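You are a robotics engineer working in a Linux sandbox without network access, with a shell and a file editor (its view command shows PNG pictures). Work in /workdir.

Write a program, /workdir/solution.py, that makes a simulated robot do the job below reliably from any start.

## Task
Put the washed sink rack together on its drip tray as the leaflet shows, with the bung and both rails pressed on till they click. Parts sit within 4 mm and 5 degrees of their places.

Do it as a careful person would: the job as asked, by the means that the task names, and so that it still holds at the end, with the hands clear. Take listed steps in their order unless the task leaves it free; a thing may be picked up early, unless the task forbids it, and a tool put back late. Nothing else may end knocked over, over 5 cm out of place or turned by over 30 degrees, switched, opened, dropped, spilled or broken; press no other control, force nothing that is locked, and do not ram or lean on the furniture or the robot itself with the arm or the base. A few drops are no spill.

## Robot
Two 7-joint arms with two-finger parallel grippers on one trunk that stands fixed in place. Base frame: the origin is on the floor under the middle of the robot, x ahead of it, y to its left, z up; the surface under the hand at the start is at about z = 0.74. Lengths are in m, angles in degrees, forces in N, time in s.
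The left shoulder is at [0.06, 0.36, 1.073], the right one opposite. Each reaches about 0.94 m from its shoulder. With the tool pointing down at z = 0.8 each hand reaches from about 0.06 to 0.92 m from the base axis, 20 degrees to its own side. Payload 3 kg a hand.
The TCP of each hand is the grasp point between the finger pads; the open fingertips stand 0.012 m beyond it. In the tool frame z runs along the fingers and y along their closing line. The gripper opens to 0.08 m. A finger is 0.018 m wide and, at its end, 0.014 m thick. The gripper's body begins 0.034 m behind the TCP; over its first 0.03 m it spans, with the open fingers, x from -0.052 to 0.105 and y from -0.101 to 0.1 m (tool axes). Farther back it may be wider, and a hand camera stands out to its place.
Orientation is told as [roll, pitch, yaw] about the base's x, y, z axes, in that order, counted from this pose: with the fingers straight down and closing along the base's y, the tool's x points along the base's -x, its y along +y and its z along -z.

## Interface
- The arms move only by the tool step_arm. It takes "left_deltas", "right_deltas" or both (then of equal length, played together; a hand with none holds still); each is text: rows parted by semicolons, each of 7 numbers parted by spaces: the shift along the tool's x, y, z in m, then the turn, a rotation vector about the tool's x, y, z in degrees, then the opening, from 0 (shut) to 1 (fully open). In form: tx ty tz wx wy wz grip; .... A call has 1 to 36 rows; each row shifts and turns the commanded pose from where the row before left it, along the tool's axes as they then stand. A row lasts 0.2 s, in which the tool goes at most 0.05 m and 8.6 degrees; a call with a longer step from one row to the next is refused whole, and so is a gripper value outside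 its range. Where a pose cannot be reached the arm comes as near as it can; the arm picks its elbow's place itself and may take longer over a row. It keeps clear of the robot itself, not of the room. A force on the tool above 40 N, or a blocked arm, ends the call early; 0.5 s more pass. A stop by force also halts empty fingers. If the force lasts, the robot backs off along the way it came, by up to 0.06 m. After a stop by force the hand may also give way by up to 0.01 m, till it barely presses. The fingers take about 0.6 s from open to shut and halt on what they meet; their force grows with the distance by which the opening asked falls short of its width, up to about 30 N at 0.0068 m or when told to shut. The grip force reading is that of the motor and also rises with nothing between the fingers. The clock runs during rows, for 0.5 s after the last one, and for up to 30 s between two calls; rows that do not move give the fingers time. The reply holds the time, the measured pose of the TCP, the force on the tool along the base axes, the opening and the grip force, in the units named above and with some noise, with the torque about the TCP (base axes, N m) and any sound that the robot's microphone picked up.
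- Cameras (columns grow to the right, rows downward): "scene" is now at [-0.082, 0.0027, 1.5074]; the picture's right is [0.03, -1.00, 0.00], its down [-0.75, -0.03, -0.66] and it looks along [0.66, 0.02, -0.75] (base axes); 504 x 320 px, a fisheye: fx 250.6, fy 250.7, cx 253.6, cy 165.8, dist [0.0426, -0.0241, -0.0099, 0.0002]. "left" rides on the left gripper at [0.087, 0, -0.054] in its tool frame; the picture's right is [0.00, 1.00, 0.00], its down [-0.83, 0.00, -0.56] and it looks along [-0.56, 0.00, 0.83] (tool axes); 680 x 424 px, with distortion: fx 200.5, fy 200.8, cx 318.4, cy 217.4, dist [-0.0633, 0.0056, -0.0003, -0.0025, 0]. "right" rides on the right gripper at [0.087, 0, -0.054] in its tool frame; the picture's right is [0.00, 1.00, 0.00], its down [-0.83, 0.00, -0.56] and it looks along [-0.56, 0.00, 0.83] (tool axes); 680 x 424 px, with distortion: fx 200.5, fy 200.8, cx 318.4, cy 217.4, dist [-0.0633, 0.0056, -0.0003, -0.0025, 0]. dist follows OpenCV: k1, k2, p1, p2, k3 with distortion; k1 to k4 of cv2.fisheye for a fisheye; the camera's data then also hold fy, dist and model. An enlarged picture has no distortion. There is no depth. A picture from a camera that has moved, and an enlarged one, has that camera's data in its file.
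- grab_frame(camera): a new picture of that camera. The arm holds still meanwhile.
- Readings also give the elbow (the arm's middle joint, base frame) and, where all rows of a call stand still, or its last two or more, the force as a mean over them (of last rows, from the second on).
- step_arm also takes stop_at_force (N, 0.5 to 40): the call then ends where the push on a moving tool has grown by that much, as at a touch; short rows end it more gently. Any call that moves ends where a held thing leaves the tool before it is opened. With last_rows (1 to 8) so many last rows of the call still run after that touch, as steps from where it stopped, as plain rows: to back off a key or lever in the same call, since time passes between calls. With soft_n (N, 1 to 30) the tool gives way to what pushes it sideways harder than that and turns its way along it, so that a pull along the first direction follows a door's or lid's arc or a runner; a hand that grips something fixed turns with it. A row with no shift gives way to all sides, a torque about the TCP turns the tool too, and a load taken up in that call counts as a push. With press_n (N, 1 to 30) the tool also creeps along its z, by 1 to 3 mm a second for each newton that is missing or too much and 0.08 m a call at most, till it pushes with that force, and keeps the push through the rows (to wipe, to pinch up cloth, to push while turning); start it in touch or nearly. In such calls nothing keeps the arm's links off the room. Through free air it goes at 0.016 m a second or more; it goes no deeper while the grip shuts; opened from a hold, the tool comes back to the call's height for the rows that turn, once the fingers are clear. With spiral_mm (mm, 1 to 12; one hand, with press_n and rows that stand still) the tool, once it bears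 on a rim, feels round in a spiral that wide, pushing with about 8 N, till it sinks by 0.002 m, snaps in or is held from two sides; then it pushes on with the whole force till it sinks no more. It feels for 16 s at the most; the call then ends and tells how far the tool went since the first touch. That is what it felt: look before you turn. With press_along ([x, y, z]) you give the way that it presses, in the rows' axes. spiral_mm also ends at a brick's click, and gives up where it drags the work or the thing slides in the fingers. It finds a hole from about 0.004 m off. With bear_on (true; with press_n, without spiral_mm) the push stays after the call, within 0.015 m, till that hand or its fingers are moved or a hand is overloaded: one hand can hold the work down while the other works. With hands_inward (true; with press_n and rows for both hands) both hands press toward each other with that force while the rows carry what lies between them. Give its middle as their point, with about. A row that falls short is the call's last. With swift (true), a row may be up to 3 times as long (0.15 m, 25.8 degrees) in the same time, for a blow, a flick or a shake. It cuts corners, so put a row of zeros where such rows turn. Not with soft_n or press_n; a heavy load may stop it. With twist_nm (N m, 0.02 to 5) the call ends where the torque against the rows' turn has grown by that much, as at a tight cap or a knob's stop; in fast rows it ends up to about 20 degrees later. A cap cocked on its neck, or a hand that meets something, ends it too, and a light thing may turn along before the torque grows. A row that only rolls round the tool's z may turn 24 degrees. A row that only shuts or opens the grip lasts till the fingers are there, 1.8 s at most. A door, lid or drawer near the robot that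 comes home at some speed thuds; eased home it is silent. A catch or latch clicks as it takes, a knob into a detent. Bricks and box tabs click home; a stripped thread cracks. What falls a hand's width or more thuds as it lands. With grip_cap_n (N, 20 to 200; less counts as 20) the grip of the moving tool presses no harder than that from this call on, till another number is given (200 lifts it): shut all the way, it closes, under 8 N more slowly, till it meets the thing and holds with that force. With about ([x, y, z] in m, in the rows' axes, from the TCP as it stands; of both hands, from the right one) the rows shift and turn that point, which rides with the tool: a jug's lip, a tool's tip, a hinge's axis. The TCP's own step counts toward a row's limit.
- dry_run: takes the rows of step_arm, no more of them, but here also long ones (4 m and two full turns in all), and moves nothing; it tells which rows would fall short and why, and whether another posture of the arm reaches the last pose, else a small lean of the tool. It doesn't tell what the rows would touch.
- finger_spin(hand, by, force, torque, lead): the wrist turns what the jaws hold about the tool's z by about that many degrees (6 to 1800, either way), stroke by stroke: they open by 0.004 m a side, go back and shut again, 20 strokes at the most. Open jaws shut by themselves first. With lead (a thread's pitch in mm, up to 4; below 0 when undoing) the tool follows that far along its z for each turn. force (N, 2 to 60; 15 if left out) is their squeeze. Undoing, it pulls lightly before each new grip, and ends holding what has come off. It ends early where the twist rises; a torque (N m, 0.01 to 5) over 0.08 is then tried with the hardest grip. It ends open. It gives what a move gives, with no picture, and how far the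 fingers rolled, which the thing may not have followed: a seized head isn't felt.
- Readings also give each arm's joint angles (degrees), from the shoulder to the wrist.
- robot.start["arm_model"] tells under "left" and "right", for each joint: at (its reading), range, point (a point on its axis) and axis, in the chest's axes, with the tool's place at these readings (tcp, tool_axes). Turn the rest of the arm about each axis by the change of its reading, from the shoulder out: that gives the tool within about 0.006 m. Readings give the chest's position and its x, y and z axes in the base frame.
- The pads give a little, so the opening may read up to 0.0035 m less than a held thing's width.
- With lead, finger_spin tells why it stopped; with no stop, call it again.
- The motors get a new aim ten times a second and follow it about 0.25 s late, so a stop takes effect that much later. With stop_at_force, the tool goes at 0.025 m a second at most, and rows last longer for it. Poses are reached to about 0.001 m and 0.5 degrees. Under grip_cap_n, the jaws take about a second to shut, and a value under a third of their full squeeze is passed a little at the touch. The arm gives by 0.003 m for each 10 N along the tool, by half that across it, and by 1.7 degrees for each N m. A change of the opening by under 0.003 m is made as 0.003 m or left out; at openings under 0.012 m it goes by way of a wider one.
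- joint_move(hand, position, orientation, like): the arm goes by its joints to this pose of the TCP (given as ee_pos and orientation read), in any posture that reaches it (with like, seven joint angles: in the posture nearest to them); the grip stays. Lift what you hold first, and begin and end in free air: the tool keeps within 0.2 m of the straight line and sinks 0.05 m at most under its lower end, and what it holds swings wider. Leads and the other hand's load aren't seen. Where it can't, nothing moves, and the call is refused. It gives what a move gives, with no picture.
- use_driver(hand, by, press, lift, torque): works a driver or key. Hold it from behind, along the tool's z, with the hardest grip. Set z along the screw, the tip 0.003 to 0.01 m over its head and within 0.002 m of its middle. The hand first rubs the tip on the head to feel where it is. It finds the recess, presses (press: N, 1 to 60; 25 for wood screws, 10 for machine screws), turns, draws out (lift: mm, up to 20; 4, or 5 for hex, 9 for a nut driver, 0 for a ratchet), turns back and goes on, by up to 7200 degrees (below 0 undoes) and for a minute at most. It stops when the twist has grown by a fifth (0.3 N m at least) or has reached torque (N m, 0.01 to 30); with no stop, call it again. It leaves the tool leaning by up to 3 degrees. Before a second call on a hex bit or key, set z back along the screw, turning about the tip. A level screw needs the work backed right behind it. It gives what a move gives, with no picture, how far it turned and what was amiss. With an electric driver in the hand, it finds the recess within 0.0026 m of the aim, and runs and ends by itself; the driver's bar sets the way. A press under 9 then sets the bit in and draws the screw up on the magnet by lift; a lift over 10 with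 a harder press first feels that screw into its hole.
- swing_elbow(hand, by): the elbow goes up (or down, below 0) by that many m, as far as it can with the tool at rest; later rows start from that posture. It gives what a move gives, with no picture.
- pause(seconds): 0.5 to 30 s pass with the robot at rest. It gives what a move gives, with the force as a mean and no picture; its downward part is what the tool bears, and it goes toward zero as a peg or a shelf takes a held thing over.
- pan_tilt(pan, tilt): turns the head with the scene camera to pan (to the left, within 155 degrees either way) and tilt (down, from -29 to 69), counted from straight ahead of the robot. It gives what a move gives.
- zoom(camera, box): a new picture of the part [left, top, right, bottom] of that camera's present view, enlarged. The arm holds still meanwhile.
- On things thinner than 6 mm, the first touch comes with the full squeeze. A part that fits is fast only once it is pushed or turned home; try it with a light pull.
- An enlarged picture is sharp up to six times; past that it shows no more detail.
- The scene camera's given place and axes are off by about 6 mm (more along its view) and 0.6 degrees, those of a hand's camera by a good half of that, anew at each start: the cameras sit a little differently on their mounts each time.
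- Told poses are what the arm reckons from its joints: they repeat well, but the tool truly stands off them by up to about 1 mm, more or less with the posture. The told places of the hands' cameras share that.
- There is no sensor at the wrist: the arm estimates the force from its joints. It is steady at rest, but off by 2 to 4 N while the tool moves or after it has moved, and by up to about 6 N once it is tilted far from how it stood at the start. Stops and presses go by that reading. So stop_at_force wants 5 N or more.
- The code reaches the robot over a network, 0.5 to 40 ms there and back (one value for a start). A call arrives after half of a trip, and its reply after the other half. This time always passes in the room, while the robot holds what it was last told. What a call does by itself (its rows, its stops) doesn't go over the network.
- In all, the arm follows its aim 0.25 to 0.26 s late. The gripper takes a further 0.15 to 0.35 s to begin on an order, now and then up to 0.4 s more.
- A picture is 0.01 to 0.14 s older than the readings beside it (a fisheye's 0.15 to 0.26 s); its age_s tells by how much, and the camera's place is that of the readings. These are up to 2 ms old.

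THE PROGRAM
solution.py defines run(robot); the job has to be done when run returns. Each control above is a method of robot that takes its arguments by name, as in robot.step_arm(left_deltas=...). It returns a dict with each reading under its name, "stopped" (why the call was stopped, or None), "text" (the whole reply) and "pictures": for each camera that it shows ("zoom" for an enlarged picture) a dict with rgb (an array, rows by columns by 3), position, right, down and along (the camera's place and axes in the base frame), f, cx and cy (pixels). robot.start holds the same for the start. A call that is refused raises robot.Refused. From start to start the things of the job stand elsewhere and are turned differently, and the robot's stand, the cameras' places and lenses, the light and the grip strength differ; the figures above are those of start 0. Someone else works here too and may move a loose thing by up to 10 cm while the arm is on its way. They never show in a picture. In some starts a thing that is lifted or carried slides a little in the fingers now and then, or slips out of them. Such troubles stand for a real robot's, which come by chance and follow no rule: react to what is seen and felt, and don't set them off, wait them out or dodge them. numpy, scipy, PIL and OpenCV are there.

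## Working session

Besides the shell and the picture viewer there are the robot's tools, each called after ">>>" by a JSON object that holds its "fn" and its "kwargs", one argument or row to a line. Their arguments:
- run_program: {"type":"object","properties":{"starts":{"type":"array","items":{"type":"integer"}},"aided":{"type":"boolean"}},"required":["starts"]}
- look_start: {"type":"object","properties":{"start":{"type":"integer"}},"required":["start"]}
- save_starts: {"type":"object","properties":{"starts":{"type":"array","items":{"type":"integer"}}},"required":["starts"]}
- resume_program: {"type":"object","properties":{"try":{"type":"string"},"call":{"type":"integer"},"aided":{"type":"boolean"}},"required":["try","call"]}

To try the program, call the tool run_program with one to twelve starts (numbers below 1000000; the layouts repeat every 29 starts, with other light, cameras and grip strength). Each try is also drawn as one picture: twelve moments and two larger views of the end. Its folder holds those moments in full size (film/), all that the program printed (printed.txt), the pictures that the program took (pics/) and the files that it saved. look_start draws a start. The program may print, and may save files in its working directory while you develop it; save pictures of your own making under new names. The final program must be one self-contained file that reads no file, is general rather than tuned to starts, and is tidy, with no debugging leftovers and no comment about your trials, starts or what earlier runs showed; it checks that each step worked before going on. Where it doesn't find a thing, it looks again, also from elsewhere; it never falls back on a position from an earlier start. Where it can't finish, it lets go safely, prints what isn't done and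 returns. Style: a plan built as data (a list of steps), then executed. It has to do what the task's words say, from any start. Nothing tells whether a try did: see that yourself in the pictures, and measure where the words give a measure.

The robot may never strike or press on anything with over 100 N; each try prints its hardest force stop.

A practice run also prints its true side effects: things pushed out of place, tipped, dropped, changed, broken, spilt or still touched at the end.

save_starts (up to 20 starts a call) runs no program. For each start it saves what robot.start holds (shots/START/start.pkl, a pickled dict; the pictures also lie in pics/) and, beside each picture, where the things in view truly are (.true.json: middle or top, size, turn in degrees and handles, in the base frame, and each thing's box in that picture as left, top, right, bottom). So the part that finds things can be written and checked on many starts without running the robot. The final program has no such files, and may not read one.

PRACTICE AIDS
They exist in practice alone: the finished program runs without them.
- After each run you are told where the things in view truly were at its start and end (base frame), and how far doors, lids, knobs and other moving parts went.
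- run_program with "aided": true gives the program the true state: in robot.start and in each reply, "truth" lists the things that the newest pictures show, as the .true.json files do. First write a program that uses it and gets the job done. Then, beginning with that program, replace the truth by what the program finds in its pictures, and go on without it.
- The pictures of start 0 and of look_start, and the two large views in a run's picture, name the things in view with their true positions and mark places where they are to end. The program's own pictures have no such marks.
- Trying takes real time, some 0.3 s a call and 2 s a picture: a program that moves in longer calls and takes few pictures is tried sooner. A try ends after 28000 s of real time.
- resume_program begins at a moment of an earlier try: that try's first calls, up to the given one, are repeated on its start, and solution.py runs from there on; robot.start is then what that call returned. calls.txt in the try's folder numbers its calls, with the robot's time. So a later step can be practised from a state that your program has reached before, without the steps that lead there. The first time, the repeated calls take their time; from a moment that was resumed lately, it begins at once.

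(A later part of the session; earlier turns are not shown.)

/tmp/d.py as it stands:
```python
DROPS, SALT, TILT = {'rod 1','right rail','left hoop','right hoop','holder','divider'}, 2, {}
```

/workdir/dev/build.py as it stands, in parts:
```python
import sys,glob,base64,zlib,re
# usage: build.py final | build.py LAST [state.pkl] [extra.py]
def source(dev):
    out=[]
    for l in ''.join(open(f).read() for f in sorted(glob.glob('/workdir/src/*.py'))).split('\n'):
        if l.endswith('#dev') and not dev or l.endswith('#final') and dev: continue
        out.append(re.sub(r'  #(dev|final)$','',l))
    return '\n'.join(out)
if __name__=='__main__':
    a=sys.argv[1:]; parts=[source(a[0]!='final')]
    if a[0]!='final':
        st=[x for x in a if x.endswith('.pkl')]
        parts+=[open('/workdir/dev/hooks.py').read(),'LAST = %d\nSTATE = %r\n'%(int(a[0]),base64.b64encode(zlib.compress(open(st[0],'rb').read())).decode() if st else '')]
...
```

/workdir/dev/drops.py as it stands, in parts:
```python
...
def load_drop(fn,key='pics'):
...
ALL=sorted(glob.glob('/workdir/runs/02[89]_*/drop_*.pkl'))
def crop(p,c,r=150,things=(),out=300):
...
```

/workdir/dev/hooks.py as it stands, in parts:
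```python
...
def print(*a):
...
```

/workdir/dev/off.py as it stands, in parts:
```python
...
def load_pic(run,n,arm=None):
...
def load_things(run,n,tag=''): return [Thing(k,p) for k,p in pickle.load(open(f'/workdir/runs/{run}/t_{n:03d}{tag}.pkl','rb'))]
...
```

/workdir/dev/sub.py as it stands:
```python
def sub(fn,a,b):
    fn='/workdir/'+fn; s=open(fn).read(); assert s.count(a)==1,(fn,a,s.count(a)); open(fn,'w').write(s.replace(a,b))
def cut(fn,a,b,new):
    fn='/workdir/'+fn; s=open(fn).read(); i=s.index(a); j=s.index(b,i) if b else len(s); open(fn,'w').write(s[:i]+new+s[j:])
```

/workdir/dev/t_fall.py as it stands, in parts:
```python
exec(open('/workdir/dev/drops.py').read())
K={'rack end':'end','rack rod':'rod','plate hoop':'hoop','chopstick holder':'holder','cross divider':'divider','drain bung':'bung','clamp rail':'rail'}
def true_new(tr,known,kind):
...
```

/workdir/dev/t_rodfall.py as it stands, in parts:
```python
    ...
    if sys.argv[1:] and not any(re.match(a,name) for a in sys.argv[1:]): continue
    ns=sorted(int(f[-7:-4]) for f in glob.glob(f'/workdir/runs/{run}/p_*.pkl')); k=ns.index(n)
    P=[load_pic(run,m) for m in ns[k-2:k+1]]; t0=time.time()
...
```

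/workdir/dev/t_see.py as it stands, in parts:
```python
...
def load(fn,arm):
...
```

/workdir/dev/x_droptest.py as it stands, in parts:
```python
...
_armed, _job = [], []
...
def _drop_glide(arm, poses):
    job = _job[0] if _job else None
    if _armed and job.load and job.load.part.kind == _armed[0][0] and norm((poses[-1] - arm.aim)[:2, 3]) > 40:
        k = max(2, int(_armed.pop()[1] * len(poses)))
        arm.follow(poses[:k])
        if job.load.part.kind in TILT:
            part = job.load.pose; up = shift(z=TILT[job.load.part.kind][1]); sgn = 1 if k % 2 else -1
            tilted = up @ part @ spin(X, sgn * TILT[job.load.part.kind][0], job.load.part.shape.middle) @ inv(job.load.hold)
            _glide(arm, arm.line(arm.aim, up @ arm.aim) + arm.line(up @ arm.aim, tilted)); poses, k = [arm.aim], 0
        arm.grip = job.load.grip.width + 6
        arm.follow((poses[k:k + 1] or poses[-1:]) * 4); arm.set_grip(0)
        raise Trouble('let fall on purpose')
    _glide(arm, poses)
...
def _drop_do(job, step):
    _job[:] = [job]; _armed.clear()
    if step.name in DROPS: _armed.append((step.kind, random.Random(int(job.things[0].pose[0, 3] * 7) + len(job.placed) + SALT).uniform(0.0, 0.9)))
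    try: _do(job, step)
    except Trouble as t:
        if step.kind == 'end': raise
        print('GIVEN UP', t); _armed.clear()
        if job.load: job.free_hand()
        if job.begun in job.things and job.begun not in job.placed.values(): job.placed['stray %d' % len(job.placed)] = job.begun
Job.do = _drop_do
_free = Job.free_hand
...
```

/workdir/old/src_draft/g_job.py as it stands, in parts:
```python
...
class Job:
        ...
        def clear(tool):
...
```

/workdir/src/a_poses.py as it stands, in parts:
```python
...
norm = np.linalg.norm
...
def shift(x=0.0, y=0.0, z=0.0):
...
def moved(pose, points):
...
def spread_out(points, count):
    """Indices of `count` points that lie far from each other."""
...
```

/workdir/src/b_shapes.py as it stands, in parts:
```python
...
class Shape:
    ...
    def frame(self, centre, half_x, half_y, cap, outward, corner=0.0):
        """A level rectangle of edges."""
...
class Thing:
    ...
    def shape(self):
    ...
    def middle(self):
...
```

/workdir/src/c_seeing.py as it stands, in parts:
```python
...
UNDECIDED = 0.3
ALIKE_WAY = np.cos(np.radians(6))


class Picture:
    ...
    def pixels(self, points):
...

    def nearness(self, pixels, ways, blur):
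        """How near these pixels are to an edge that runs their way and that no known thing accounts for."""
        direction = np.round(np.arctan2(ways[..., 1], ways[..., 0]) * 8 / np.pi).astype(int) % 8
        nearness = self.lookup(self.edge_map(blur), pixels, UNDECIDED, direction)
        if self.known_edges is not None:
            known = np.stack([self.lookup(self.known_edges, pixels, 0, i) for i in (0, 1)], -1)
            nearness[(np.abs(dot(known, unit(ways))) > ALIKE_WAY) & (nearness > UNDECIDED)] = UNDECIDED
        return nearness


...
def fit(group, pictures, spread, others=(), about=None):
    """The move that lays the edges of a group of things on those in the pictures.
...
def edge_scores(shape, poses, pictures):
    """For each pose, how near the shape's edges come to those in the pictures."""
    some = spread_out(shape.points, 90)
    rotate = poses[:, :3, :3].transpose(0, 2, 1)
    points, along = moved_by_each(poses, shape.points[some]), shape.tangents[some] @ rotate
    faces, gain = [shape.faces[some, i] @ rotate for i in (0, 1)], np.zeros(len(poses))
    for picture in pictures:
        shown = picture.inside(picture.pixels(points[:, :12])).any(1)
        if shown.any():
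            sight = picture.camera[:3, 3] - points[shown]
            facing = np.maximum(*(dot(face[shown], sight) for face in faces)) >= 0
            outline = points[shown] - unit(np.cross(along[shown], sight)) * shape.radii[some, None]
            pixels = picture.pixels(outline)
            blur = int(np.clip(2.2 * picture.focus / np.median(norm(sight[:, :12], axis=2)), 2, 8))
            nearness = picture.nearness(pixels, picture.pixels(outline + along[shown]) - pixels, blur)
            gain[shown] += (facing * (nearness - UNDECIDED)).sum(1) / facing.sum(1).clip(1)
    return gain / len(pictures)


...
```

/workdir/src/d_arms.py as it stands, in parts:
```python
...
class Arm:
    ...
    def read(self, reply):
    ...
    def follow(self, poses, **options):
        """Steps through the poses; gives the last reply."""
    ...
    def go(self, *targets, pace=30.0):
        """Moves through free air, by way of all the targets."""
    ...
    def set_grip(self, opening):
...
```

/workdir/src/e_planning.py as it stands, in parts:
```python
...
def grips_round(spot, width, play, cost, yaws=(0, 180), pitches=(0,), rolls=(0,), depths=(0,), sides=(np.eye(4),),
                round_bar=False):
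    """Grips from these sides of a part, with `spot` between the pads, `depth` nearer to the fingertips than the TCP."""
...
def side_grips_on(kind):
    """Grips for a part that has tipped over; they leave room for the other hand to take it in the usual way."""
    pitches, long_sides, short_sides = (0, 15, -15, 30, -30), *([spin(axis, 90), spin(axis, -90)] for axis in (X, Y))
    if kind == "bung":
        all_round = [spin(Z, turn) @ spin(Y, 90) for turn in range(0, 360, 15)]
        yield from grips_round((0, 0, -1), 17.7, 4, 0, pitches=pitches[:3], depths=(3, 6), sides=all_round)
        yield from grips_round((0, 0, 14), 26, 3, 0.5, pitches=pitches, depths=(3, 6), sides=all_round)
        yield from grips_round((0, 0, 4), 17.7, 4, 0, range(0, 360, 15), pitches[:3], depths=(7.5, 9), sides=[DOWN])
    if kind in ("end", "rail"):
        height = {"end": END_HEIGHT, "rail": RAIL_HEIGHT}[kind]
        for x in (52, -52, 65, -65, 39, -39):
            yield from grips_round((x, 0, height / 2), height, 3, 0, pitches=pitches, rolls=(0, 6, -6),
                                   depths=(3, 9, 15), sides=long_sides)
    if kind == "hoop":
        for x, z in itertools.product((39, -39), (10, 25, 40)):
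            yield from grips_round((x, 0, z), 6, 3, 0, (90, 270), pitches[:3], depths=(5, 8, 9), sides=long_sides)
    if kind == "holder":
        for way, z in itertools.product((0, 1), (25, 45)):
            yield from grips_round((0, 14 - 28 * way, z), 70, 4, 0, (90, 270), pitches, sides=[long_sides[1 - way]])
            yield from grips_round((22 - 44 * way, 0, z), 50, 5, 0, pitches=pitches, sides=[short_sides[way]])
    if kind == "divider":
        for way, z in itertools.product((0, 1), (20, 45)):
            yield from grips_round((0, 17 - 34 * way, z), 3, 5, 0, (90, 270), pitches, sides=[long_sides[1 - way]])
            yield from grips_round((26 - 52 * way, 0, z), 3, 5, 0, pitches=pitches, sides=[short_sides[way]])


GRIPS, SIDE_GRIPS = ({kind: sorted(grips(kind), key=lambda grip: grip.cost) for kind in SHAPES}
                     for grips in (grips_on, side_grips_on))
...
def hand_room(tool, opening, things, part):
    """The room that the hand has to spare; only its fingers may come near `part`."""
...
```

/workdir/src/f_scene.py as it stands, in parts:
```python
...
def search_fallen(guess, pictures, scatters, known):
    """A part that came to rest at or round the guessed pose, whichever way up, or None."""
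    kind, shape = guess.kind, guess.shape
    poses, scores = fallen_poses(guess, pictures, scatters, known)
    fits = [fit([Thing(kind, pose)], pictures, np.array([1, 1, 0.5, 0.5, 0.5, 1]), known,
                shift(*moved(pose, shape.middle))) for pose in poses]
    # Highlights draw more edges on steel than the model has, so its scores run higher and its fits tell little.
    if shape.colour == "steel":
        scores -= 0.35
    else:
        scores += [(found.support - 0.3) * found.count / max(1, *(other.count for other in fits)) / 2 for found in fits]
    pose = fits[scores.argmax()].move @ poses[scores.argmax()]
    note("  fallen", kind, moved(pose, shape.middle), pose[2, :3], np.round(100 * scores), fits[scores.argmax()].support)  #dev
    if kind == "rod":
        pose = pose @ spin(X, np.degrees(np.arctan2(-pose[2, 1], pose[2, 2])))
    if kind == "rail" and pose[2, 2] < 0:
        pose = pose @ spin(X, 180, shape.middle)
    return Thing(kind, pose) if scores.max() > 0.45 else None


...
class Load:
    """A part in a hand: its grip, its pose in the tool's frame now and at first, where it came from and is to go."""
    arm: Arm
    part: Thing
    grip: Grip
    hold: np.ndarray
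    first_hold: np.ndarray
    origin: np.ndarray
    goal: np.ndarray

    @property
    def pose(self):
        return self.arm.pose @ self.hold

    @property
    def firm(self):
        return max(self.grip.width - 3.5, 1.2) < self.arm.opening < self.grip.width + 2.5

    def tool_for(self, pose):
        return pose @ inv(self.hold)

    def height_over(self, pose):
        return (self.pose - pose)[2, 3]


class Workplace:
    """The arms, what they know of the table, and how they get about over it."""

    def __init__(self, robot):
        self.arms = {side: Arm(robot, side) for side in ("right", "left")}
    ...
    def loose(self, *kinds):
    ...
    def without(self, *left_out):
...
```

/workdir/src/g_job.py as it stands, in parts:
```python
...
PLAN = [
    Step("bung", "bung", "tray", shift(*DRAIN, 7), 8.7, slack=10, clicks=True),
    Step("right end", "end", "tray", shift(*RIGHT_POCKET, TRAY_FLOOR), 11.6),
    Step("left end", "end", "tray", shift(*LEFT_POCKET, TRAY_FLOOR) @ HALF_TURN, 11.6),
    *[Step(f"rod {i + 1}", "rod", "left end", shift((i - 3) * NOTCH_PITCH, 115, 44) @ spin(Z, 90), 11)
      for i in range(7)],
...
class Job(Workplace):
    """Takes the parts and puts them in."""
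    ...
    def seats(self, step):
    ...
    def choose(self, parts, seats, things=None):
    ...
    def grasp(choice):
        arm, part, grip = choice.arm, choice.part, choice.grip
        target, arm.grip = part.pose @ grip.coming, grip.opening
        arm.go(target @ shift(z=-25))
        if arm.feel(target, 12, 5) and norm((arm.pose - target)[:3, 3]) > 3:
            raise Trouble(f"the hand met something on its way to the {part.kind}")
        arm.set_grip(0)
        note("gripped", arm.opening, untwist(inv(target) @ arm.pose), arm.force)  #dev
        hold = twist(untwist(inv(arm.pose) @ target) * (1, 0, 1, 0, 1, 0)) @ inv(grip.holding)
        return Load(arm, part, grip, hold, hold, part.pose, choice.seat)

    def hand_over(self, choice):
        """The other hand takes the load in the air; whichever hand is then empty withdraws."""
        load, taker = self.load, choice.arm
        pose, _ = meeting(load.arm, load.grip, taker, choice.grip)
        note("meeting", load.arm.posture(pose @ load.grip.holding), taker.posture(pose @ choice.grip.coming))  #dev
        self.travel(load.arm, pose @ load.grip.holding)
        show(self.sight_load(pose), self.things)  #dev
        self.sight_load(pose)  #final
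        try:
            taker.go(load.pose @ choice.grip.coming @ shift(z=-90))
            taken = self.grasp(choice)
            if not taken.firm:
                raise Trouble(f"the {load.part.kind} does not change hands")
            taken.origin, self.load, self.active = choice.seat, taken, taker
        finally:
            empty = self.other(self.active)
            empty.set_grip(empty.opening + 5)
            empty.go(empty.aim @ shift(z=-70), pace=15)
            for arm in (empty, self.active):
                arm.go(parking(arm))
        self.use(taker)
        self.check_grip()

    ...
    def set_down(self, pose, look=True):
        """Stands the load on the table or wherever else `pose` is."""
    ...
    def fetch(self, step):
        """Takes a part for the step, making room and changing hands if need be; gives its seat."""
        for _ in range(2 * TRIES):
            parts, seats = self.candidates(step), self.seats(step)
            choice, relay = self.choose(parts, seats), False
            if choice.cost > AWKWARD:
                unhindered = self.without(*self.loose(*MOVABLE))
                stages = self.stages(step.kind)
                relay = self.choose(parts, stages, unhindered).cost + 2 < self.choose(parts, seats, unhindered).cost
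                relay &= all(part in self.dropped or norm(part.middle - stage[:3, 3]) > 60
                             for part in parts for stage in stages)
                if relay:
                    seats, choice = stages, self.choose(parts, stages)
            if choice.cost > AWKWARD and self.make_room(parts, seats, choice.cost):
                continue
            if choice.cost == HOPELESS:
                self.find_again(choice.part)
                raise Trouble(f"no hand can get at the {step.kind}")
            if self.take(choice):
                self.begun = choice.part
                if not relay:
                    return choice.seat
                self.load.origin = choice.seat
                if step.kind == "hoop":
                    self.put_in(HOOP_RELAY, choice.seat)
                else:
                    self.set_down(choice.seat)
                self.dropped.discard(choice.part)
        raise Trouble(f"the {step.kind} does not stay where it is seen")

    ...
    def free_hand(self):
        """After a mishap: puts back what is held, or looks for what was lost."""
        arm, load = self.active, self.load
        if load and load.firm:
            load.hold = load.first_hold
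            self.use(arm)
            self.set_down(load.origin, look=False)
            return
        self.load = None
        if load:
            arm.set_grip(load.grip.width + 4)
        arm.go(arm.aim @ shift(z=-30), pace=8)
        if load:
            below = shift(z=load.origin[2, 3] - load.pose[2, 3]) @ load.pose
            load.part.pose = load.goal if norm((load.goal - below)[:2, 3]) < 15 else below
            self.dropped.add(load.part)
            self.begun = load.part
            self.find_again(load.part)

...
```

View /tmp/m.png

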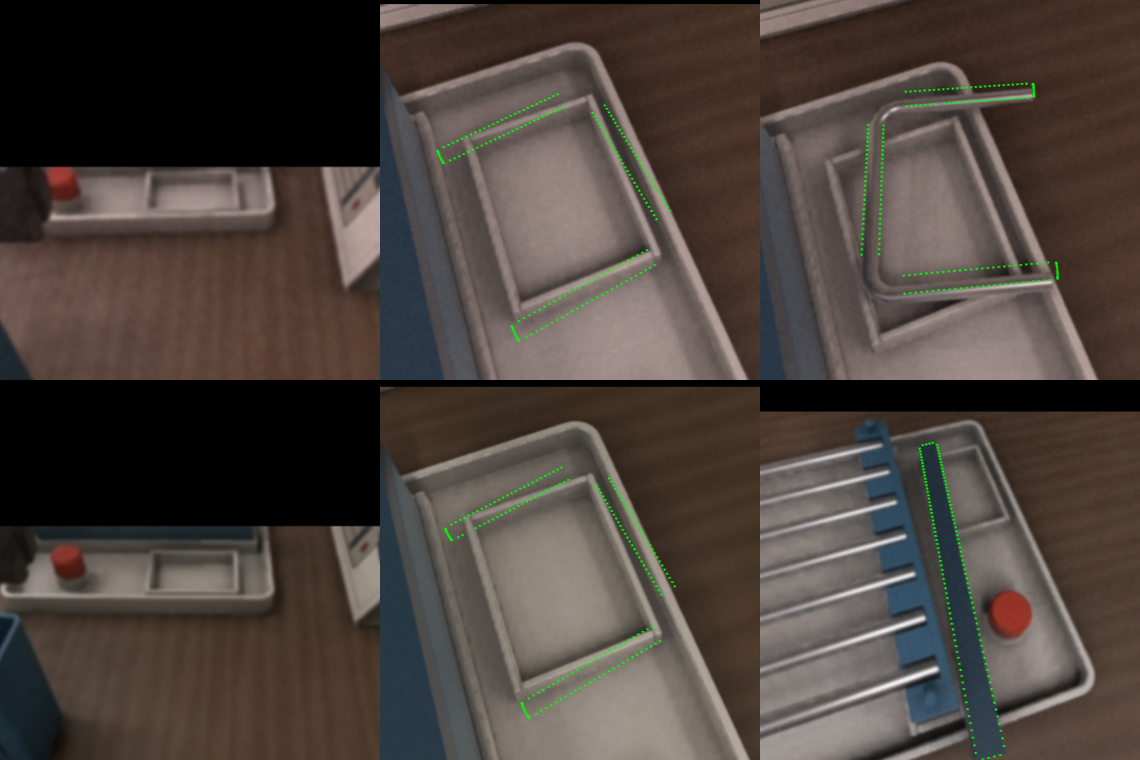

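```bash
cd /workdir && grep -n 'LOST\|search' runs/035_start6/notes.txt | sed -n '1,12p' | cut -c1-110; grep 'LOST hoop' runs/035_start{2,8}/notes.txt | cut -c1-90; cat > /tmp/t3.py <<'E'
exec(open('/workdir/dev/drops.py').read())
def note(*a): pass
def pics(run,n,k=3):
    ps=sorted(int(f[-7:-4]) for f in glob.glob(f'runs/{run}/p_*.pkl')); i=ps.index(n); return [load_pic(run,m) for m in ps[i-k+1:i+1]]
def rep(tag,th,P,known):
    o=tag
    for sp in ((1,1,.5,.5,.5,1),(2,2,2,2,2,2),(4,4,3,3,3,4)):
        f=fit([th],P,np.array(sp,float),known,shift(*th.middle)); o+='  %.2f/%d %s'%(f.support,f.count,(moved(f.move,th.middle)-th.middle).round())
    print(o,flush=True)
for run,n in (('035_start6',409),('035_start6',504),('035_start2',392),('035_start8',399),('035_start8',475),('035_start2',466)):
    ns=sorted(int(f[-7:-4]) for f in glob.glob(f'runs/{run}/t_*.pkl')); n=min(ns,key=lambda m:abs(m-n))
    T=load_things(run,n); rep('%s %d %s'%(run,n,T[-1].middle.round()),T[-1],pics(run,n),[t for t in T[:-1] if t.kind!='hoop' or not t.tipped])
for fn in [f for f in ALL if '029' in f and 'drop_13' in f]:
    lost,known,P,tr=load_drop(fn,'close'); pk='/tmp/fallen_%s_13.pkl'%fn.split('/')[-2]
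    try: k,pose,_=pickle.load(open(pk,'rb'))
    except: continue
    rep(fn[-22:-4],Thing(k,pose),P,known)
E
python3 /tmp/t3.py
```

```text
1:13 search tray [774.1 101.3 739.7] 0 1.28 0.81 1012
3:22 search tray [770.5  95.8 743.4] 0 1.13 0.68 1012
5:22 search leaflet [941.1  63.8 740. ] -2 1.11 0.65 810
6:22 search holder [ 694.9 -261.5  740. ] 170 0.99 0.49 976
7:22 search end [ 813.2 -192.1  740. ] -177 1.16 0.66 1923
8:22 search end [ 745.7 -120.7  740. ] -5 1.15 0.65 2474
9:22 search divider [ 623.7 -350.7  740. ] 162 1.1 0.61 866
10:22 search bung [ 604.6 -184.2  740. ] 0 1.13 0.63 372
11:22 search block [ 850.6 -309.1  740. ] 156 1.02 0.63 680
12:22 search rail [579.1  37.3 740. ] 91 1.09 0.6 1542
13:22 search rail [586.  257.5 740. ] 77 0.93 0.46 1304
14:22 search rest [809.3 434.2 740. ] 175 0.95 0.51 1820
runs/035_start2/notes.txt:362 LOST hoop [ 836.8 -289.   794.5]
runs/035_start2/notes.txt:380 LOST hoop [1029.1  -52.4  743. ]
runs/035_start2/notes.txt:393 LOST hoop [819.   -9.2 754.8]
runs/035_start2/notes.txt:416 LOST hoop [825.5  -6.  758.5]
runs/035_start2/notes.txt:428 LOST hoop [820.4  -5.2 757.8]
runs/035_start2/notes.txt:455 LOST hoop [ 839.6 -275.8  744. ]
runs/035_start2/notes.txt:479 LOST hoop [ 714.5 -374.4  743.2]
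runs/035_start8/notes.txt:380 LOST hoop [783.4 -69.2 793.7]
runs/035_start8/notes.txt:393 LOST hoop [768.4  -5.  755.6]
runs/035_start8/notes.txt:457 LOST hoop [775.8   6.1 744. ]
runs/035_start8/notes.txt:469 LOST hoop [776.9  -1.2 755.1]
035_start6 409 [814. -35. 761.]  0.28/562 [2. 1. 0.]  0.44/562 [1. 1. 1.]  0.37/321 [ 3. -1. -3.]
035_start6 504 [818. -54. 766.]  0.43/603 [ 0. -0. -0.]  0.58/603 [-2.  1. -4.]  0.58/603 [-2.  1. -4.]
035_start2 392 [823. -42. 758.]  0.24/534 [1. 0. 0.]  0.49/382 [ 2.  2. -2.]  0.47/394 [ 2. -2. -2.]
035_start8 399 [769. -39. 756.]  0.37/510 [ 1. -1.  0.]  0.48/475 [ 0. -3. -1.]  0.50/478 [ 2. -4. -0.]
035_start8 475 [784. -29. 753.]  0.56/554 [0. 0. 0.]  0.59/562 [ 0. -0.  1.]  0.61/524 [ 0.  0. -1.]
035_start2 467 [ 711. -342.  745.]  0.53/580 [-0.  0.  0.]  0.54/580 [ 0. -1. -0.]  0.53/580 [ 0. -1. -0.]
29_start11/drop_13  0.37/562 [ 0. -0. -0.]  0.46/494 [ 3.  3. -3.]  0.47/469 [ 5.  3. -3.]
29_start14/drop_13  0.53/559 [-0. -0.  0.]  0.53/558 [-0. -0.  0.]  0.53/558 [-0. -0.  0.]
29_start16/drop_13  0.32/499 [ 0. -0. -0.]  0.50/490 [ 1. -1. -0.]  0.52/413 [ 1. -1. -3.]
29_start18/drop_13  0.34/561 [-0.  0. -0.]  0.42/562 [ 0.  0. -1.]  0.41/563 [ 1.  1. -3.]
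029_start3/drop_13  0.37/539 [0. 0. 0.]  0.40/536 [-1.  0.  2.]  0.42/536 [-1. -0.  2.]
```

```bash
cd /workdir && python3 - <<'E'
exec(open('/workdir/dev/sub.py').read())
sub('src/c_seeing.py','''ALIKE_WAY = np.cos(np.radians(6))
''','')
sub('src/c_seeing.py','''    def nearness(self, pixels, ways, blur):
        """How near these pixels are to an edge that runs their way and that no known thing accounts for."""''','''    def nearness(self, pixels, ways, blur, skew):
        """How near the pixels are to an edge that runs their way, unless a known thing has one there within `skew`."""''')
sub('src/c_seeing.py','''> ALIKE_WAY) &''','''> np.cos(np.radians(skew))) &''')
sub('src/c_seeing.py','''            nearness = picture.nearness(pixels, picture.pixels(outline + along[shown]) - pixels, blur)
''','''            nearness = picture.nearness(pixels, picture.pixels(outline + along[shown]) - pixels, blur, skew)
''')
sub('src/c_seeing.py','''    some = spread_out(shape.points, 90)
    rotate''','''    some, skew = spread_out(shape.points, 90), 6 if shape.radius > 100 else SKEW
    rotate''')
E
cat > /tmp/t4.py <<'E'
exec(open('/workdir/dev/drops.py').read())
L=[]
def note(*a): L.append(a)
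def pics(run,n,k=3):
    ps=sorted(int(f[-7:-4]) for f in glob.glob(f'runs/{run}/p_*.pkl')); i=ps.index(n); return [load_pic(run,m) for m in ps[i-k+1:i+1]]
cases=[]
for run,n,tag in (('035_start6',403,'F'),('035_start6',409,'F close'),('035_start2',386,'F'),('035_start2',392,'F close'),('035_start6',497,'T'),('035_start6',504,'T close'),('035_start8',386,'T'),('035_start8',399,'T'),('035_start8',463,'T'),('035_start2',461,'T')):
    ns=sorted(int(f[-7:-4]) for f in glob.glob(f'runs/{run}/t_*.pkl')); n=min(ns,key=lambda m:abs(m-n))
    T=load_things(run,n); g=Thing('hoop',shift(*T[-1].middle[:2]+(10,-10),744)); cases.append(('%s %d %s'%(run[4:],n,tag),g,pics(run,n),[t for t in T[:-1] if t.kind!='hoop' or not t.tipped],'close' in tag,T[-1].middle))
for fn in [f for f in ALL if '029' in f and 'drop_13' in f]:
    lost,known,P,tr=load_drop(fn); c=[np.array(t['centre'])*1000 for T in tr for t in (T or []) if t['name']=='plate hoop']
    c=[x for x in c if all(norm(u.middle-x)>4 for u in known if u.kind=='hoop')]
    cases.append((fn[-20:-12]+' T',lost,P[:3],known,False,c[0] if c else lost.middle))
for tag,g,P,known,close,ref in cases[int(sys.argv[1])::2]:
    o='%-24s'%tag
    for SKEW in (6,14,22):
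        th=search_fallen(g,P,(3,5,8,12) if close else np.geomspace(25,110,14),known); o+=' | %3d %s'%(L[-1][4].max(),(L[-1][2]-ref).round())
    print(o,flush=True)
E
python3 /tmp/t4.py 0 > /tmp/a0 2>&1 & python3 /tmp/t4.py 1 > /tmp/a1 2>&1; wait; sort /tmp/a0 /tmp/a1
```

```text
9_start3 T               |  60 [ 2. -0. -1.] |  60 [-3. -0. -2.] |  58 [ 3. -1. -1.]
9_start9 T               |  57 [-136.   57.  -15.] |  39 [-139.   65.  -14.] |  37 [-135.   59.  -19.]
_start11 T               |  68 [ -5. -15.  -1.] |  51 [ -5. -10.  -2.] |  51 [ -5. -11.  -2.]
_start14 T               |  67 [-2. -3.  0.] |  66 [-2. -3.  0.] |  66 [-2. -3.  0.]
_start16 T               |  57 [-6. 54.  4.] |  41 [ 3. -1.  0.] |  40 [ 3. -1.  0.]
_start18 T               |  57 [-2.  3.  0.] |  57 [1. 1. 0.] |  57 [1. 1. 0.]
start2 386 F             |  57 [-5.  5. -0.] |  39 [3. 9. 1.] |  27 [ 3.  3. -0.]
start2 392 F close       |  65 [1. 2. 1.] |  49 [1. 1. 2.] |  33 [ 3.  8. -1.]
start2 461 T             |  53 [-0.  2.  3.] |  53 [0. 0. 1.] |  53 [ 0. -2. -0.]
start6 403 F             |  54 [ 0. -1. -1.] |  36 [ 5.  6. -1.] |  26 [ 4.  2. -1.]
start6 409 F close       |  57 [ 0.  0. -0.] |  41 [ 2. -1. -0.] |  26 [ 1. -3.  0.]
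start6 497 T             |  60 [-2. -1. -5.] |  59 [-2. -1. -5.] |  43 [-0. -1. -5.]
start6 504 T close       |  69 [-2.  2. -5.] |  67 [-1.  2. -5.] |  56 [ 3.  6. -5.]
start8 387 T             |  63 [ 2. -1. -2.] |  51 [ 8.  8. -3.] |  50 [ 8.  8. -3.]
start8 399 T             |  63 [1. 1. 2.] |  49 [ 9.  7. -3.] |  49 [ 8.  7. -3.]
start8 463 T             |  63 [ 0. -3. -1.] |  52 [ 1. -4. -1.] |  51 [ 1. -4. -1.]
```

```bash
cd /workdir && python3 - <<'E'
exec(open('/workdir/dev/sub.py').read())
sub('src/c_seeing.py','''    some, skew = spread_out(shape.points, 90), 6 if shape.radius > 100 else SKEW
''','''    # A short shape can be turned further and still lie along an edge.
    some, skew = spread_out(shape.points, 90), 6 if shape.radius > 100 else 22
''')
sub('src/f_scene.py','scores -= 0.35','scores -= 0.3')
sub('src/f_scene.py','''    """A part in a hand: its grip, its pose in the tool's frame now and at first, where it came from and is to go."""''',
'''    """A part in a hand.

    `hold` is its pose in the tool's frame. It goes from `origin` to `goal`, or after a mishap to `refuge`.
    """''')
sub('src/f_scene.py','''    goal: np.ndarray

''','''    goal: np.ndarray
    refuge: np.ndarray

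''')
sub('src/f_scene.py','''    def height_over(self, pose):
        return (self.pose - pose)[2, 3]
''','''    def height_over(self, pose):
        return (self.pose - pose)[2, 3]

    def landing(self):
        """Where the part most likely comes down if it slips out here."""
        near = [pose for pose in (self.origin, self.goal) if norm((pose - self.pose)[:2, 3]) < 25]
        return near[0] if near else shift(z=-self.height_over(self.origin)) @ self.pose
''')
sub('src/g_job.py','''hold, hold, part.pose, choice.seat)''','''hold, hold, part.pose, choice.seat, refuge=part.pose)''')
sub('src/g_job.py','''            below = shift(z=load.origin[2, 3] - load.pose[2, 3]) @ load.pose
            load.part.pose = load.goal if norm((load.goal - below)[:2, 3]) < 15 else below
''','''            load.part.pose = load.landing()
''')
sub('src/g_job.py','''            taken.origin, self.load, self.active = choice.seat, taken, taker
''','''            taken.origin, taken.refuge = load.origin, choice.seat
            self.load, self.active = taken, taker
''')
sub('src/g_job.py','''self.load.origin = choice.seat''','''self.load.refuge = choice.seat''')
sub('src/g_job.py','''self.set_down(load.origin, look=False)''','''self.set_down(load.refuge, look=False)''')
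sub('src/e_planning.py','''        for x in (52, -52, 65, -65, 39, -39):
            yield from grips_round((x, 0, height / 2), height, 3, 0, pitches''','''        for x in (52, -52, 65, -65, 39, -39, 80, -80, 90, -90):
            yield from grips_round((x, 0, height / 2), height, 3, (x / 70) ** 4, pitches''')
sub('dev/x_droptest.py','''        arm.follow((poses[k:k + 1] or poses[-1:]) * 4); arm.set_grip(0)''','''        arm.follow([arm.aim] * 4); arm.set_grip(0)''')
sub('dev/x_droptest.py','''        if step.kind == 'end': raise
        print('GIVEN UP', t); _armed.clear()
        if job.load: job.free_hand()
        if job.begun in job.things and job.begun not in job.placed.values(): job.placed['stray %d' % len(job.placed)] = job.begun
''','''        raise
''')
E
cat > /tmp/t5.py <<'E'
exec(open('/workdir/dev/drops.py').read())
class R: start=pickle.load(open('/workdir/shots/0/start.pkl','rb'))
st=pickle.load(open(sorted(glob.glob('runs/035_start12/state_11_*'))[-1],'rb'))
job=Job(R); job.things=[Thing(*k) for k in st['things']]; job.placed={n:job.things[i] for n,i in st['placed'].items()}
part=job.loose('rail')[0]; print(part.middle,part.pose[2,:3])
t0=time.time(); c=job.choose([part],job.seats(PLAN[11])); print(c.cost,c.grip and c.grip.coming[:3,3],time.time()-t0)
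arm=job.arms['right']; o=job.without(part)
r=sorted(((round(hand_room(part.pose@g.coming,g.opening,o,part),1),tuple(g.coming[:3,3].round())) for g in SIDE_GRIPS['rail'] if (part.pose@g.coming)[2,2]<0),reverse=True); print(r[:4])
E
ls runs/035_start12/state_1[12]*; python3 /tmp/t5.py
```

```text
runs/035_start12/state_11_call317.pkl
runs/035_start12/state_11_call326.pkl
runs/035_start12/state_11_call355.pkl
runs/035_start12/state_11_call368.pkl
runs/035_start12/state_11_call381.pkl
runs/035_start12/state_12_call393.pkl
[752.75 -10.87 768.5 ] [-0.01  1.    0.09]
6.8539580549256565 [-93.88  14.49   7.  ] 10.067946672439575
[(np.float64(6.8), (np.float64(-97.0), np.float64(13.0), np.float64(9.0))), (np.float64(6.8), (np.float64(-97.0), np.float64(13.0), np.float64(9.0))), (np.float64(5.7), (np.float64(-98.0), np.float64(13.0), np.float64(7.0))), (np.float64(5.7), (np.float64(-98.0), np.float64(13.0), np.float64(7.0)))]
```

```bash
cd /workdir && echo "DROPS, SALT, TILT = {'right rail','left hoop','holder','divider'}, 2, {}" > /tmp/d.py; python3 dev/build.py 16 dev/x_droptest.py /tmp/d.py
```

```text
(no output)
```

>>> {"fn": "run_program", "kwargs": {
  "starts": [2,6,8,12],
  "aided": true
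}}

```text
start 2: the program ran to its end; ended at 994 s after 467 calls; force stops 0; side effects: none; picture: runs/036_start2/film.png
truly, at the start (base frame, m): rack end middle [0.776, -0.121, 0.77], turned -98.0 degrees; rack end middle [0.858, -0.207, 0.77], turned 86.0 degrees; rack rod middle [0.693, 0.475, 0.759], turned 169.0 degrees; rack rod middle [0.725, 0.469, 0.759], turned 169.0 degrees; rack rod middle [0.756, 0.463, 0.759], turned 169.0 degrees; rack rod middle [0.788, 0.457, 0.759], turned 169.0 degrees; rack rod middle [0.819, 0.451, 0.759], turned 169.0 degrees; rack rod middle [0.851, 0.445, 0.759], turned 169.0 degrees; rack rod middle [0.882, 0.439, 0.759], turned 169.0 degrees; plate hoop middle [0.841, -0.287, 0.778], turned -71.0 degrees; plate hoop middle [0.854, -0.325, 0.778], turned -71.0 degrees; chopstick holder middle [0.699, -0.202, 0.785], turned -96.0 degrees; cross divider middle [0.575, -0.262, 0.792], turned -68.0 degrees; drain bung middle [0.562, -0.188, 0.752], turned -115.0 degrees; clamp rail middle [0.6, 0.2, 0.747], turned -4.0 degrees; clamp rail middle [0.598, -0.044, 0.747], turned 14.0 degrees
truly, at the end (base frame, m): rack end middle [0.778, 0.012, 0.774], turned -90.0 degrees; rack end middle [0.776, 0.242, 0.774], turned 91.0 degrees; rack rod middle [0.854, 0.127, 0.788], turned 1.0 degrees; rack rod middle [0.829, 0.127, 0.788], turned 1.0 degrees; rack rod middle [0.803, 0.127, 0.788], turned 1.0 degrees; rack rod middle [0.777, 0.126, 0.788], turned 1.0 degrees; rack rod middle [0.751, 0.126, 0.788], turned 1.0 degrees; rack rod middle [0.725, 0.126, 0.788], turned 1.0 degrees; rack rod middle [0.698, 0.126, 0.788], turned 1.0 degrees; plate hoop middle [0.841, -0.287, 0.778], turned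 -71.0 degrees; plate hoop middle [0.854, -0.325, 0.778], turned -71.0 degrees; chopstick holder middle [0.699, -0.202, 0.785], turned -96.0 degrees; cross divider middle [0.575, -0.262, 0.792], turned -68.0 degrees; drain bung middle [0.719, -0.045, 0.759], turned 25.0 degrees; clamp rail middle [0.778, 0.012, 0.801], turned -89.0 degrees; clamp rail middle [0.776, 0.242, 0.801], turned 91.0 degrees
72 left end: the right arm was stopped: stopped in row 5 (right hand): the held thing left the tool; the commanded pose is now the measured one
309 right rail: let fall on purpose
359 left hoop: let fall on purpose
398 left hoop: no hand can get at the hoop
427 left hoop: no hand can get at the hoop
447 left hoop: no hand can get at the hoop
467 left hoop: no hand can get at the hoop
467 Traceback (most recent call last):
  File "solution.py", line 2033, in run
    _dump(job, i); note('==', PLAN[i].name); job.do(PLAN[i])
                                             ~~~~~~^^^^^^^^^
  File "solution.py", line 2064, in _drop_do
    try: _do(job, step)
         ~~~^^^^^^^^^^^
  File "solution.py", line 1953, in do
    raise Trouble(f"the {step.name} failed {TRIES} times")
<run_path>.Trouble: the left hoop failed 5 times

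467 real 933 placed 12

start 6: the program ran to its end; ended at 892 s after 431 calls; force stops 0; side effects: none; picture: runs/036_start6/film.png
truly, at the start (base frame, m): rack end middle [0.746, -0.122, 0.77], turned -95.0 degrees; rack end middle [0.814, -0.193, 0.77], turned 93.0 degrees; rack rod middle [0.714, 0.443, 0.759], turned 175.0 degrees; rack rod middle [0.746, 0.441, 0.759], turned 175.0 degrees; rack rod middle [0.778, 0.438, 0.759], turned 175.0 degrees; rack rod middle [0.81, 0.435, 0.759], turned 175.0 degrees; rack rod middle [0.842, 0.432, 0.759], turned 175.0 degrees; rack rod middle [0.874, 0.429, 0.759], turned 175.0 degrees; rack rod middle [0.905, 0.426, 0.759], turned 175.0 degrees; plate hoop middle [0.859, -0.292, 0.778], turned -114.0 degrees; plate hoop middle [0.843, -0.329, 0.778], turned -114.0 degrees; chopstick holder middle [0.696, -0.262, 0.785], turned -100.0 degrees; cross divider middle [0.624, -0.352, 0.792], turned -109.0 degrees; drain bung middle [0.605, -0.185, 0.752], turned -95.0 degrees; clamp rail middle [0.586, 0.258, 0.747], turned -13.0 degrees; clamp rail middle [0.579, 0.037, 0.747], turned 1.0 degrees
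truly, at the end (base frame, m): rack end middle [0.773, 0.018, 0.774], turned -90.0 degrees; rack end middle [0.772, 0.249, 0.774], turned 90.0 degrees; rack rod middle [0.85, 0.133, 0.788], turned 0.0 degrees; rack rod middle [0.825, 0.133, 0.788], turned 0.0 degrees; rack rod middle [0.799, 0.133, 0.788], turned 0.0 degrees; rack rod middle [0.772, 0.133, 0.788], turned 0.0 degrees; rack rod middle [0.746, 0.134, 0.788], turned 0.0 degrees; rack rod middle [0.72, 0.132, 0.788], turned 0.0 degrees; rack rod middle [0.694, 0.132, 0.788], turned 0.0 degrees; plate hoop middle [0.859, -0.292, 0.778], turned -114.0 degrees; plate hoop middle [0.807, -0.098, 0.754], turned -90.0 degrees; chopstick holder middle [0.696, -0.262, 0.785], turned -100.0 degrees; cross divider middle [0.624, -0.352, 0.792], turned -109.0 degrees; drain bung middle [0.714, -0.039, 0.76], turned -94.0 degrees; clamp rail middle [0.773, 0.018, 0.801], turned -90.0 degrees; clamp rail middle [0.772, 0.249, 0.801], turned 90.0 degrees
284 right rail: let fall on purpose
336 left hoop: let fall on purpose
374 left hoop: no hand can get at the hoop
393 left hoop: no hand can get at the hoop
412 left hoop: no hand can get at the hoop
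431 left hoop: no hand can get at the hoop
431 Traceback (most recent call last):
  File "solution.py", line 2033, in run
    _dump(job, i); note('==', PLAN[i].name); job.do(PLAN[i])
                                             ~~~~~~^^^^^^^^^
  File "solution.py", line 2064, in _drop_do
    try: _do(job, step)
         ~~~^^^^^^^^^^^
  File "solution.py", line 1953, in do
    raise Trouble(f"the {step.name} failed {TRIES} times")
<run_path>.Trouble: the left hoop failed 5 times

431 real 838 placed 12

start 8: the program ran to its end; ended at 1073 s after 517 calls; force stops 0; side effects: none; picture: runs/036_start8/film.png
truly, at the start (base frame, m): rack end middle [0.796, -0.135, 0.77], turned -92.0 degrees; rack end middle [0.793, -0.199, 0.77], turned 90.0 degrees; rack rod middle [0.734, 0.446, 0.759], turned -178.0 degrees; rack rod middle [0.766, 0.447, 0.759], turned -178.0 degrees; rack rod middle [0.798, 0.448, 0.759], turned -178.0 degrees; rack rod middle [0.83, 0.449, 0.759], turned -178.0 degrees; rack rod middle [0.862, 0.45, 0.759], turned -178.0 degrees; rack rod middle [0.894, 0.45, 0.759], turned -178.0 degrees; rack rod middle [0.926, 0.451, 0.759], turned -178.0 degrees; plate hoop middle [0.833, -0.271, 0.778], turned -112.0 degrees; plate hoop middle [0.818, -0.308, 0.778], turned -112.0 degrees; chopstick holder middle [0.608, -0.246, 0.785], turned -106.0 degrees; cross divider middle [0.61, -0.331, 0.792], turned -74.0 degrees; drain bung middle [0.696, -0.243, 0.752], turned -102.0 degrees; clamp rail middle [0.592, 0.201, 0.747], turned 1.0 degrees; clamp rail middle [0.606, -0.041, 0.747], turned -6.0 degrees
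truly, at the end (base frame, m): rack end middle [0.774, 0.019, 0.774], turned -90.0 degrees; rack end middle [0.773, 0.25, 0.774], turned 91.0 degrees; rack rod middle [0.851, 0.135, 0.788], turned 1.0 degrees; rack rod middle [0.826, 0.135, 0.788], turned 1.0 degrees; rack rod middle [0.8, 0.134, 0.788], turned 1.0 degrees; rack rod middle [0.774, 0.133, 0.788], turned 1.0 degrees; rack rod middle [0.748, 0.133, 0.788], turned 0.0 degrees; rack rod middle [0.722, 0.133, 0.788], turned -180.0 degrees; rack rod middle [0.696, 0.133, 0.788], turned 0.0 degrees; plate hoop middle [0.775, 0.019, 0.828], turned -90.0 degrees; plate hoop middle [0.773, 0.25, 0.828], turned 91.0 degrees; chopstick holder middle [0.821, -0.037, 0.789], turned -90.0 degrees; cross divider middle [0.821, -0.038, 0.8], turned -90.0 degrees; drain bung middle [0.715, -0.038, 0.759], turned -121.0 degrees; clamp rail middle [0.774, 0.019, 0.801], turned -90.0 degrees; clamp rail middle [0.773, 0.25, 0.801], turned 90.0 degrees
295 right rail: let fall on purpose
347 left hoop: let fall on purpose
433 holder: let fall on purpose
480 divider: let fall on purpose
517 real 1014 placed 16

start 12: the program ran to its end; ended at 707 s after 327 calls; force stops 0; side effects: none; picture: runs/036_start12/film.png
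truly, at the start (base frame, m): rack end middle [0.776, -0.137, 0.77], turned -92.0 degrees; rack end middle [0.778, -0.182, 0.77], turned 89.0 degrees; rack rod middle [0.567, 0.453, 0.759], turned -177.0 degrees; rack rod middle [0.599, 0.455, 0.759], turned -177.0 degrees; rack rod middle [0.631, 0.456, 0.759], turned -177.0 degrees; rack rod middle [0.663, 0.458, 0.759], turned -177.0 degrees; rack rod middle [0.694, 0.459, 0.759], turned -177.0 degrees; rack rod middle [0.726, 0.461, 0.759], turned -177.0 degrees; rack rod middle [0.758, 0.462, 0.759], turned -177.0 degrees; plate hoop middle [0.917, -0.266, 0.778], turned -104.0 degrees; plate hoop middle [0.907, -0.305, 0.778], turned -104.0 degrees; chopstick holder middle [0.756, -0.246, 0.785], turned -83.0 degrees; cross divider middle [0.605, -0.291, 0.792], turned -49.0 degrees; drain bung middle [0.633, -0.159, 0.752], turned -64.0 degrees; clamp rail middle [0.549, 0.179, 0.747], turned 1.0 degrees; clamp rail middle [0.633, 0.098, 0.747], turned 0.0 degrees
truly, at the end (base frame, m): rack end middle [0.773, 0.02, 0.774], turned -90.0 degrees; rack end middle [0.775, 0.25, 0.774], turned 90.0 degrees; rack rod middle [0.852, 0.134, 0.788], turned 0.0 degrees; rack rod middle [0.826, 0.135, 0.788], turned 0.0 degrees; rack rod middle [0.8, 0.135, 0.788], turned 0.0 degrees; rack rod middle [0.774, 0.135, 0.788], turned 0.0 degrees; rack rod middle [0.748, 0.135, 0.788], turned 0.0 degrees; rack rod middle [0.722, 0.135, 0.788], turned 0.0 degrees; rack rod middle [0.696, 0.135, 0.788], turned 0.0 degrees; plate hoop middle [0.917, -0.266, 0.778], turned -104.0 degrees; plate hoop middle [0.907, -0.305, 0.778], turned -104.0 degrees; chopstick holder middle [0.679, -0.43, 0.785], turned -83.0 degrees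; cross divider middle [0.605, -0.291, 0.792], turned -49.0 degrees; drain bung middle [0.714, -0.036, 0.76], turned 6.0 degrees; clamp rail middle [0.775, 0.25, 0.801], turned 90.0 degrees; clamp rail middle [0.635, 0.098, 0.747], turned 0.0 degrees
303 right rail: the hand met something on its way to the rail
312 right rail: the hand met something on its way to the rail
317 right rail: no hand can get at the rail
322 right rail: no hand can get at the rail
327 right rail: no hand can get at the rail
327 Traceback (most recent call last):
  File "solution.py", line 2033, in run
    _dump(job, i); note('==', PLAN[i].name); job.do(PLAN[i])
                                             ~~~~~~^^^^^^^^^
  File "solution.py", line 2064, in _drop_do
    try: _do(job, step)
         ~~~^^^^^^^^^^^
  File "solution.py", line 1953, in do
    raise Trouble(f"the {step.name} failed {TRIES} times")
<run_path>.Trouble: the right rail failed 5 times

327 real 741 placed 11
```

```bash
cd /workdir && awk '$1+0>=292' runs/036_start12/notes.txt | grep -v 'sees\|offer\|File\|\^\^\|  ' | cut -c1-150 | head -30; awk '$1>=298 && $1<=313' runs/036_start12/track.txt | cut -c1-150; echo; for r in 024_start12 035_start12; do grep -A14 '== right rail' runs/$r/notes.txt | grep 'take\|gripped\|!!' | cut -c1-130; done
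```

```text
296 == right rail
303 !! right rail: the hand met something on its way to the rail
312 !! right rail: the hand met something on its way to the rail
317 !! right rail: no hand can get at the rail
322 !! right rail: no hand can get at the rail
327 !! right rail: no hand can get at the rail
327 !! Traceback (most recent call last):
327 !! real 741 placed 11
299 left [  -5.2   15.2 -134.9] [-0.9  0.3 -0.6] [ 0.1  0.2 -0.1] 48.8 [-0.1 -1.9  1.5] {} False
302 left [ -3.5   1.5 -25.2] [-0.3 -0.5  0.1] [ 0.1  0.2 -0.2] 28.8 [ 1.6 -0.3  0.8] {} False
303 left [  3.5  -0.  -24.8] [ 1.1 -0.8  5.9] [-0.  -0.3 -0.2] 28.8 [ 0.5 -1.4 -0.2] {'stop_at_force': 12} True
304 left [-4.2  0.  29.7] [ 2.4 -0.6  0.8] [-0.  -0.3 -0.2] 28.8 [ 0.1 -0.5  0.1] {} False
305 left [-2.4  0.6 -0.8] [ 0.3  0.  -0.1] [-0.1  0.2 -0.2] 28.8 [ 0.1 -1.4  0.4] {} False
306 left [ 10.7 -15.2 149.5] [-0.5  0.2  0.1] [ 0.1 -0.2 -0.1] 80.0 [-0.9 -0.9 -0.8] {} False
308 left [  -2.3   13.7 -134.8] [-0.4  0.2  0.1] [-0.2  0.2 -0.1] 49.0 [-1.1 -0.6  1.6] {} False
311 left [ -1.5   1.5 -25.1] [-0.1  0.2  0.2] [-0.1  0.2 -0.1] 29.0 [ 0.9 -2.2  1.1] {} False
312 left [  1.7  -0.  -24.9] [-0.5 -0.3 11.1] [-0.2 -0.2 -0. ] 29.0 [-0.9 -1.8  1.7] {'stop_at_force': 12} True
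313 left [-2.1  0.  29.9] [-0.   0.  -0.5] [-0.2 -0.2 -0.1] 29.0 [ 0.1 -2.5 -1.2] {} False

283 take rail left 5.1 [10.   1.5 17.9] [-90.2  -0.   -8.    0. ] [-0.7 -0.  -0.   0. ]
289 before take [ 1.9  0.2  1.4 -0.   0.   0.1] 0.92 228
292 gripped 23.6 [ 0.1 -0.4 -0.6 -0.2  0.3  0. ] [-1.1 -2.2  2.2]
317 take rail left 6.0 [10.   1.5 17.9] [-90.2  -0.   -8.    0. ] [-0.9 -0.  -0.   0. ]
322 before take [ 2.  -0.   1.4 -0.   0.   0. ] 0.9 228
324 !! right rail: the hand met something on its way to the rail
326 take rail left 7.1 [10.   1.5 17.9] [-90.3  -0.   -8.    0. ] [-0.9 -0.  -0.   0. ]
331 before take [ 1.8 -0.3  1.2 -0.   0.   0.1] 0.92 228
334 gripped 23.6 [ 0.7 -0.4  0.   0.1  0.1  0.2] [-1.4 -1.6  2.3]
338 !! right rail: let fall on purpose
```

```bash
cd /workdir && awk '$1+0>=296' runs/036_start12/notes.txt | grep 'take\|LOST\|sees tray\|sees rail\|make' | cut -c1-130 | head -24; grep -A1 '^3\(03\|12\) ' runs/036_start12/replies.txt | grep -o 'left_ee_pos.\{120\}\|stopped in.\{200\}'; grep 'rack' runs/036_start12/notes.txt | tail -2; python3 dev/mont.py /tmp/m.png 2 runs/036_start12/o_301.jpg runs/036_start12/o_310.jpg
```

```text
296 take rail left 8.0 [10.   1.5 17.9] [-90.2  -0.   -8.    0. ] [-0.5 -0.  -0.   0. ]
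298   sees tray 0.5 [-0.6  1.1  0.1] 0.58 750 0.8
298   sees rail 1.0 [ 0.  -0.6 -0. ] 0.79 228 1.0
300   sees rail 0.62 [ 1.6 -0.   0. ] 0.84 182 1.0
301 before take [ 1.5  0.   0.6 -0.   0.   0. ] 0.88 228
305 take rail left 9.0 [10.   0.8 18. ] [-90.2  -0.   -4.    0. ] [-0.5 -0.  -0.   0. ]
307   sees tray 0.5 [-0.6  0.9  0.1] 0.59 775 0.92
307   sees rail 1.0 [-1.5 -2.7  0. ] 0.78 228 0.97
309   sees rail 0.75 [ 1.4 -0.3  0. ] 0.84 185 1.0
310 before take [ 1.5 -0.3  1.2 -0.   0.   0. ] 0.94 228
313 LOST rail [634.8  98.6 740. ]
318 LOST rail [634.8  96.6 740. ]
323 LOST rail [634.8  96.8 740. ]
left_ee_pos: [0.6315, 0.1077, 0.7638] left_orientation: [8.3, 0.0, -90.4] left_force: [0.5, -1.4, -0.2] left_moment: [0.07, 0.07, -
left_ee_pos: [0.6336, 0.1083, 0.7691] left_orientation: [4.2, -0.2, -90.2] left_force: [-0.9, -1.8, 1.7] left_moment: [0.13, -0.02,
286 rack [-0.6 -0.1  1.8] 0.17 [772.3  99.6] 0.63 303
296 rack [1.3 0.5 2. ] -0.24 [773.  100.1] 0.65 218
```

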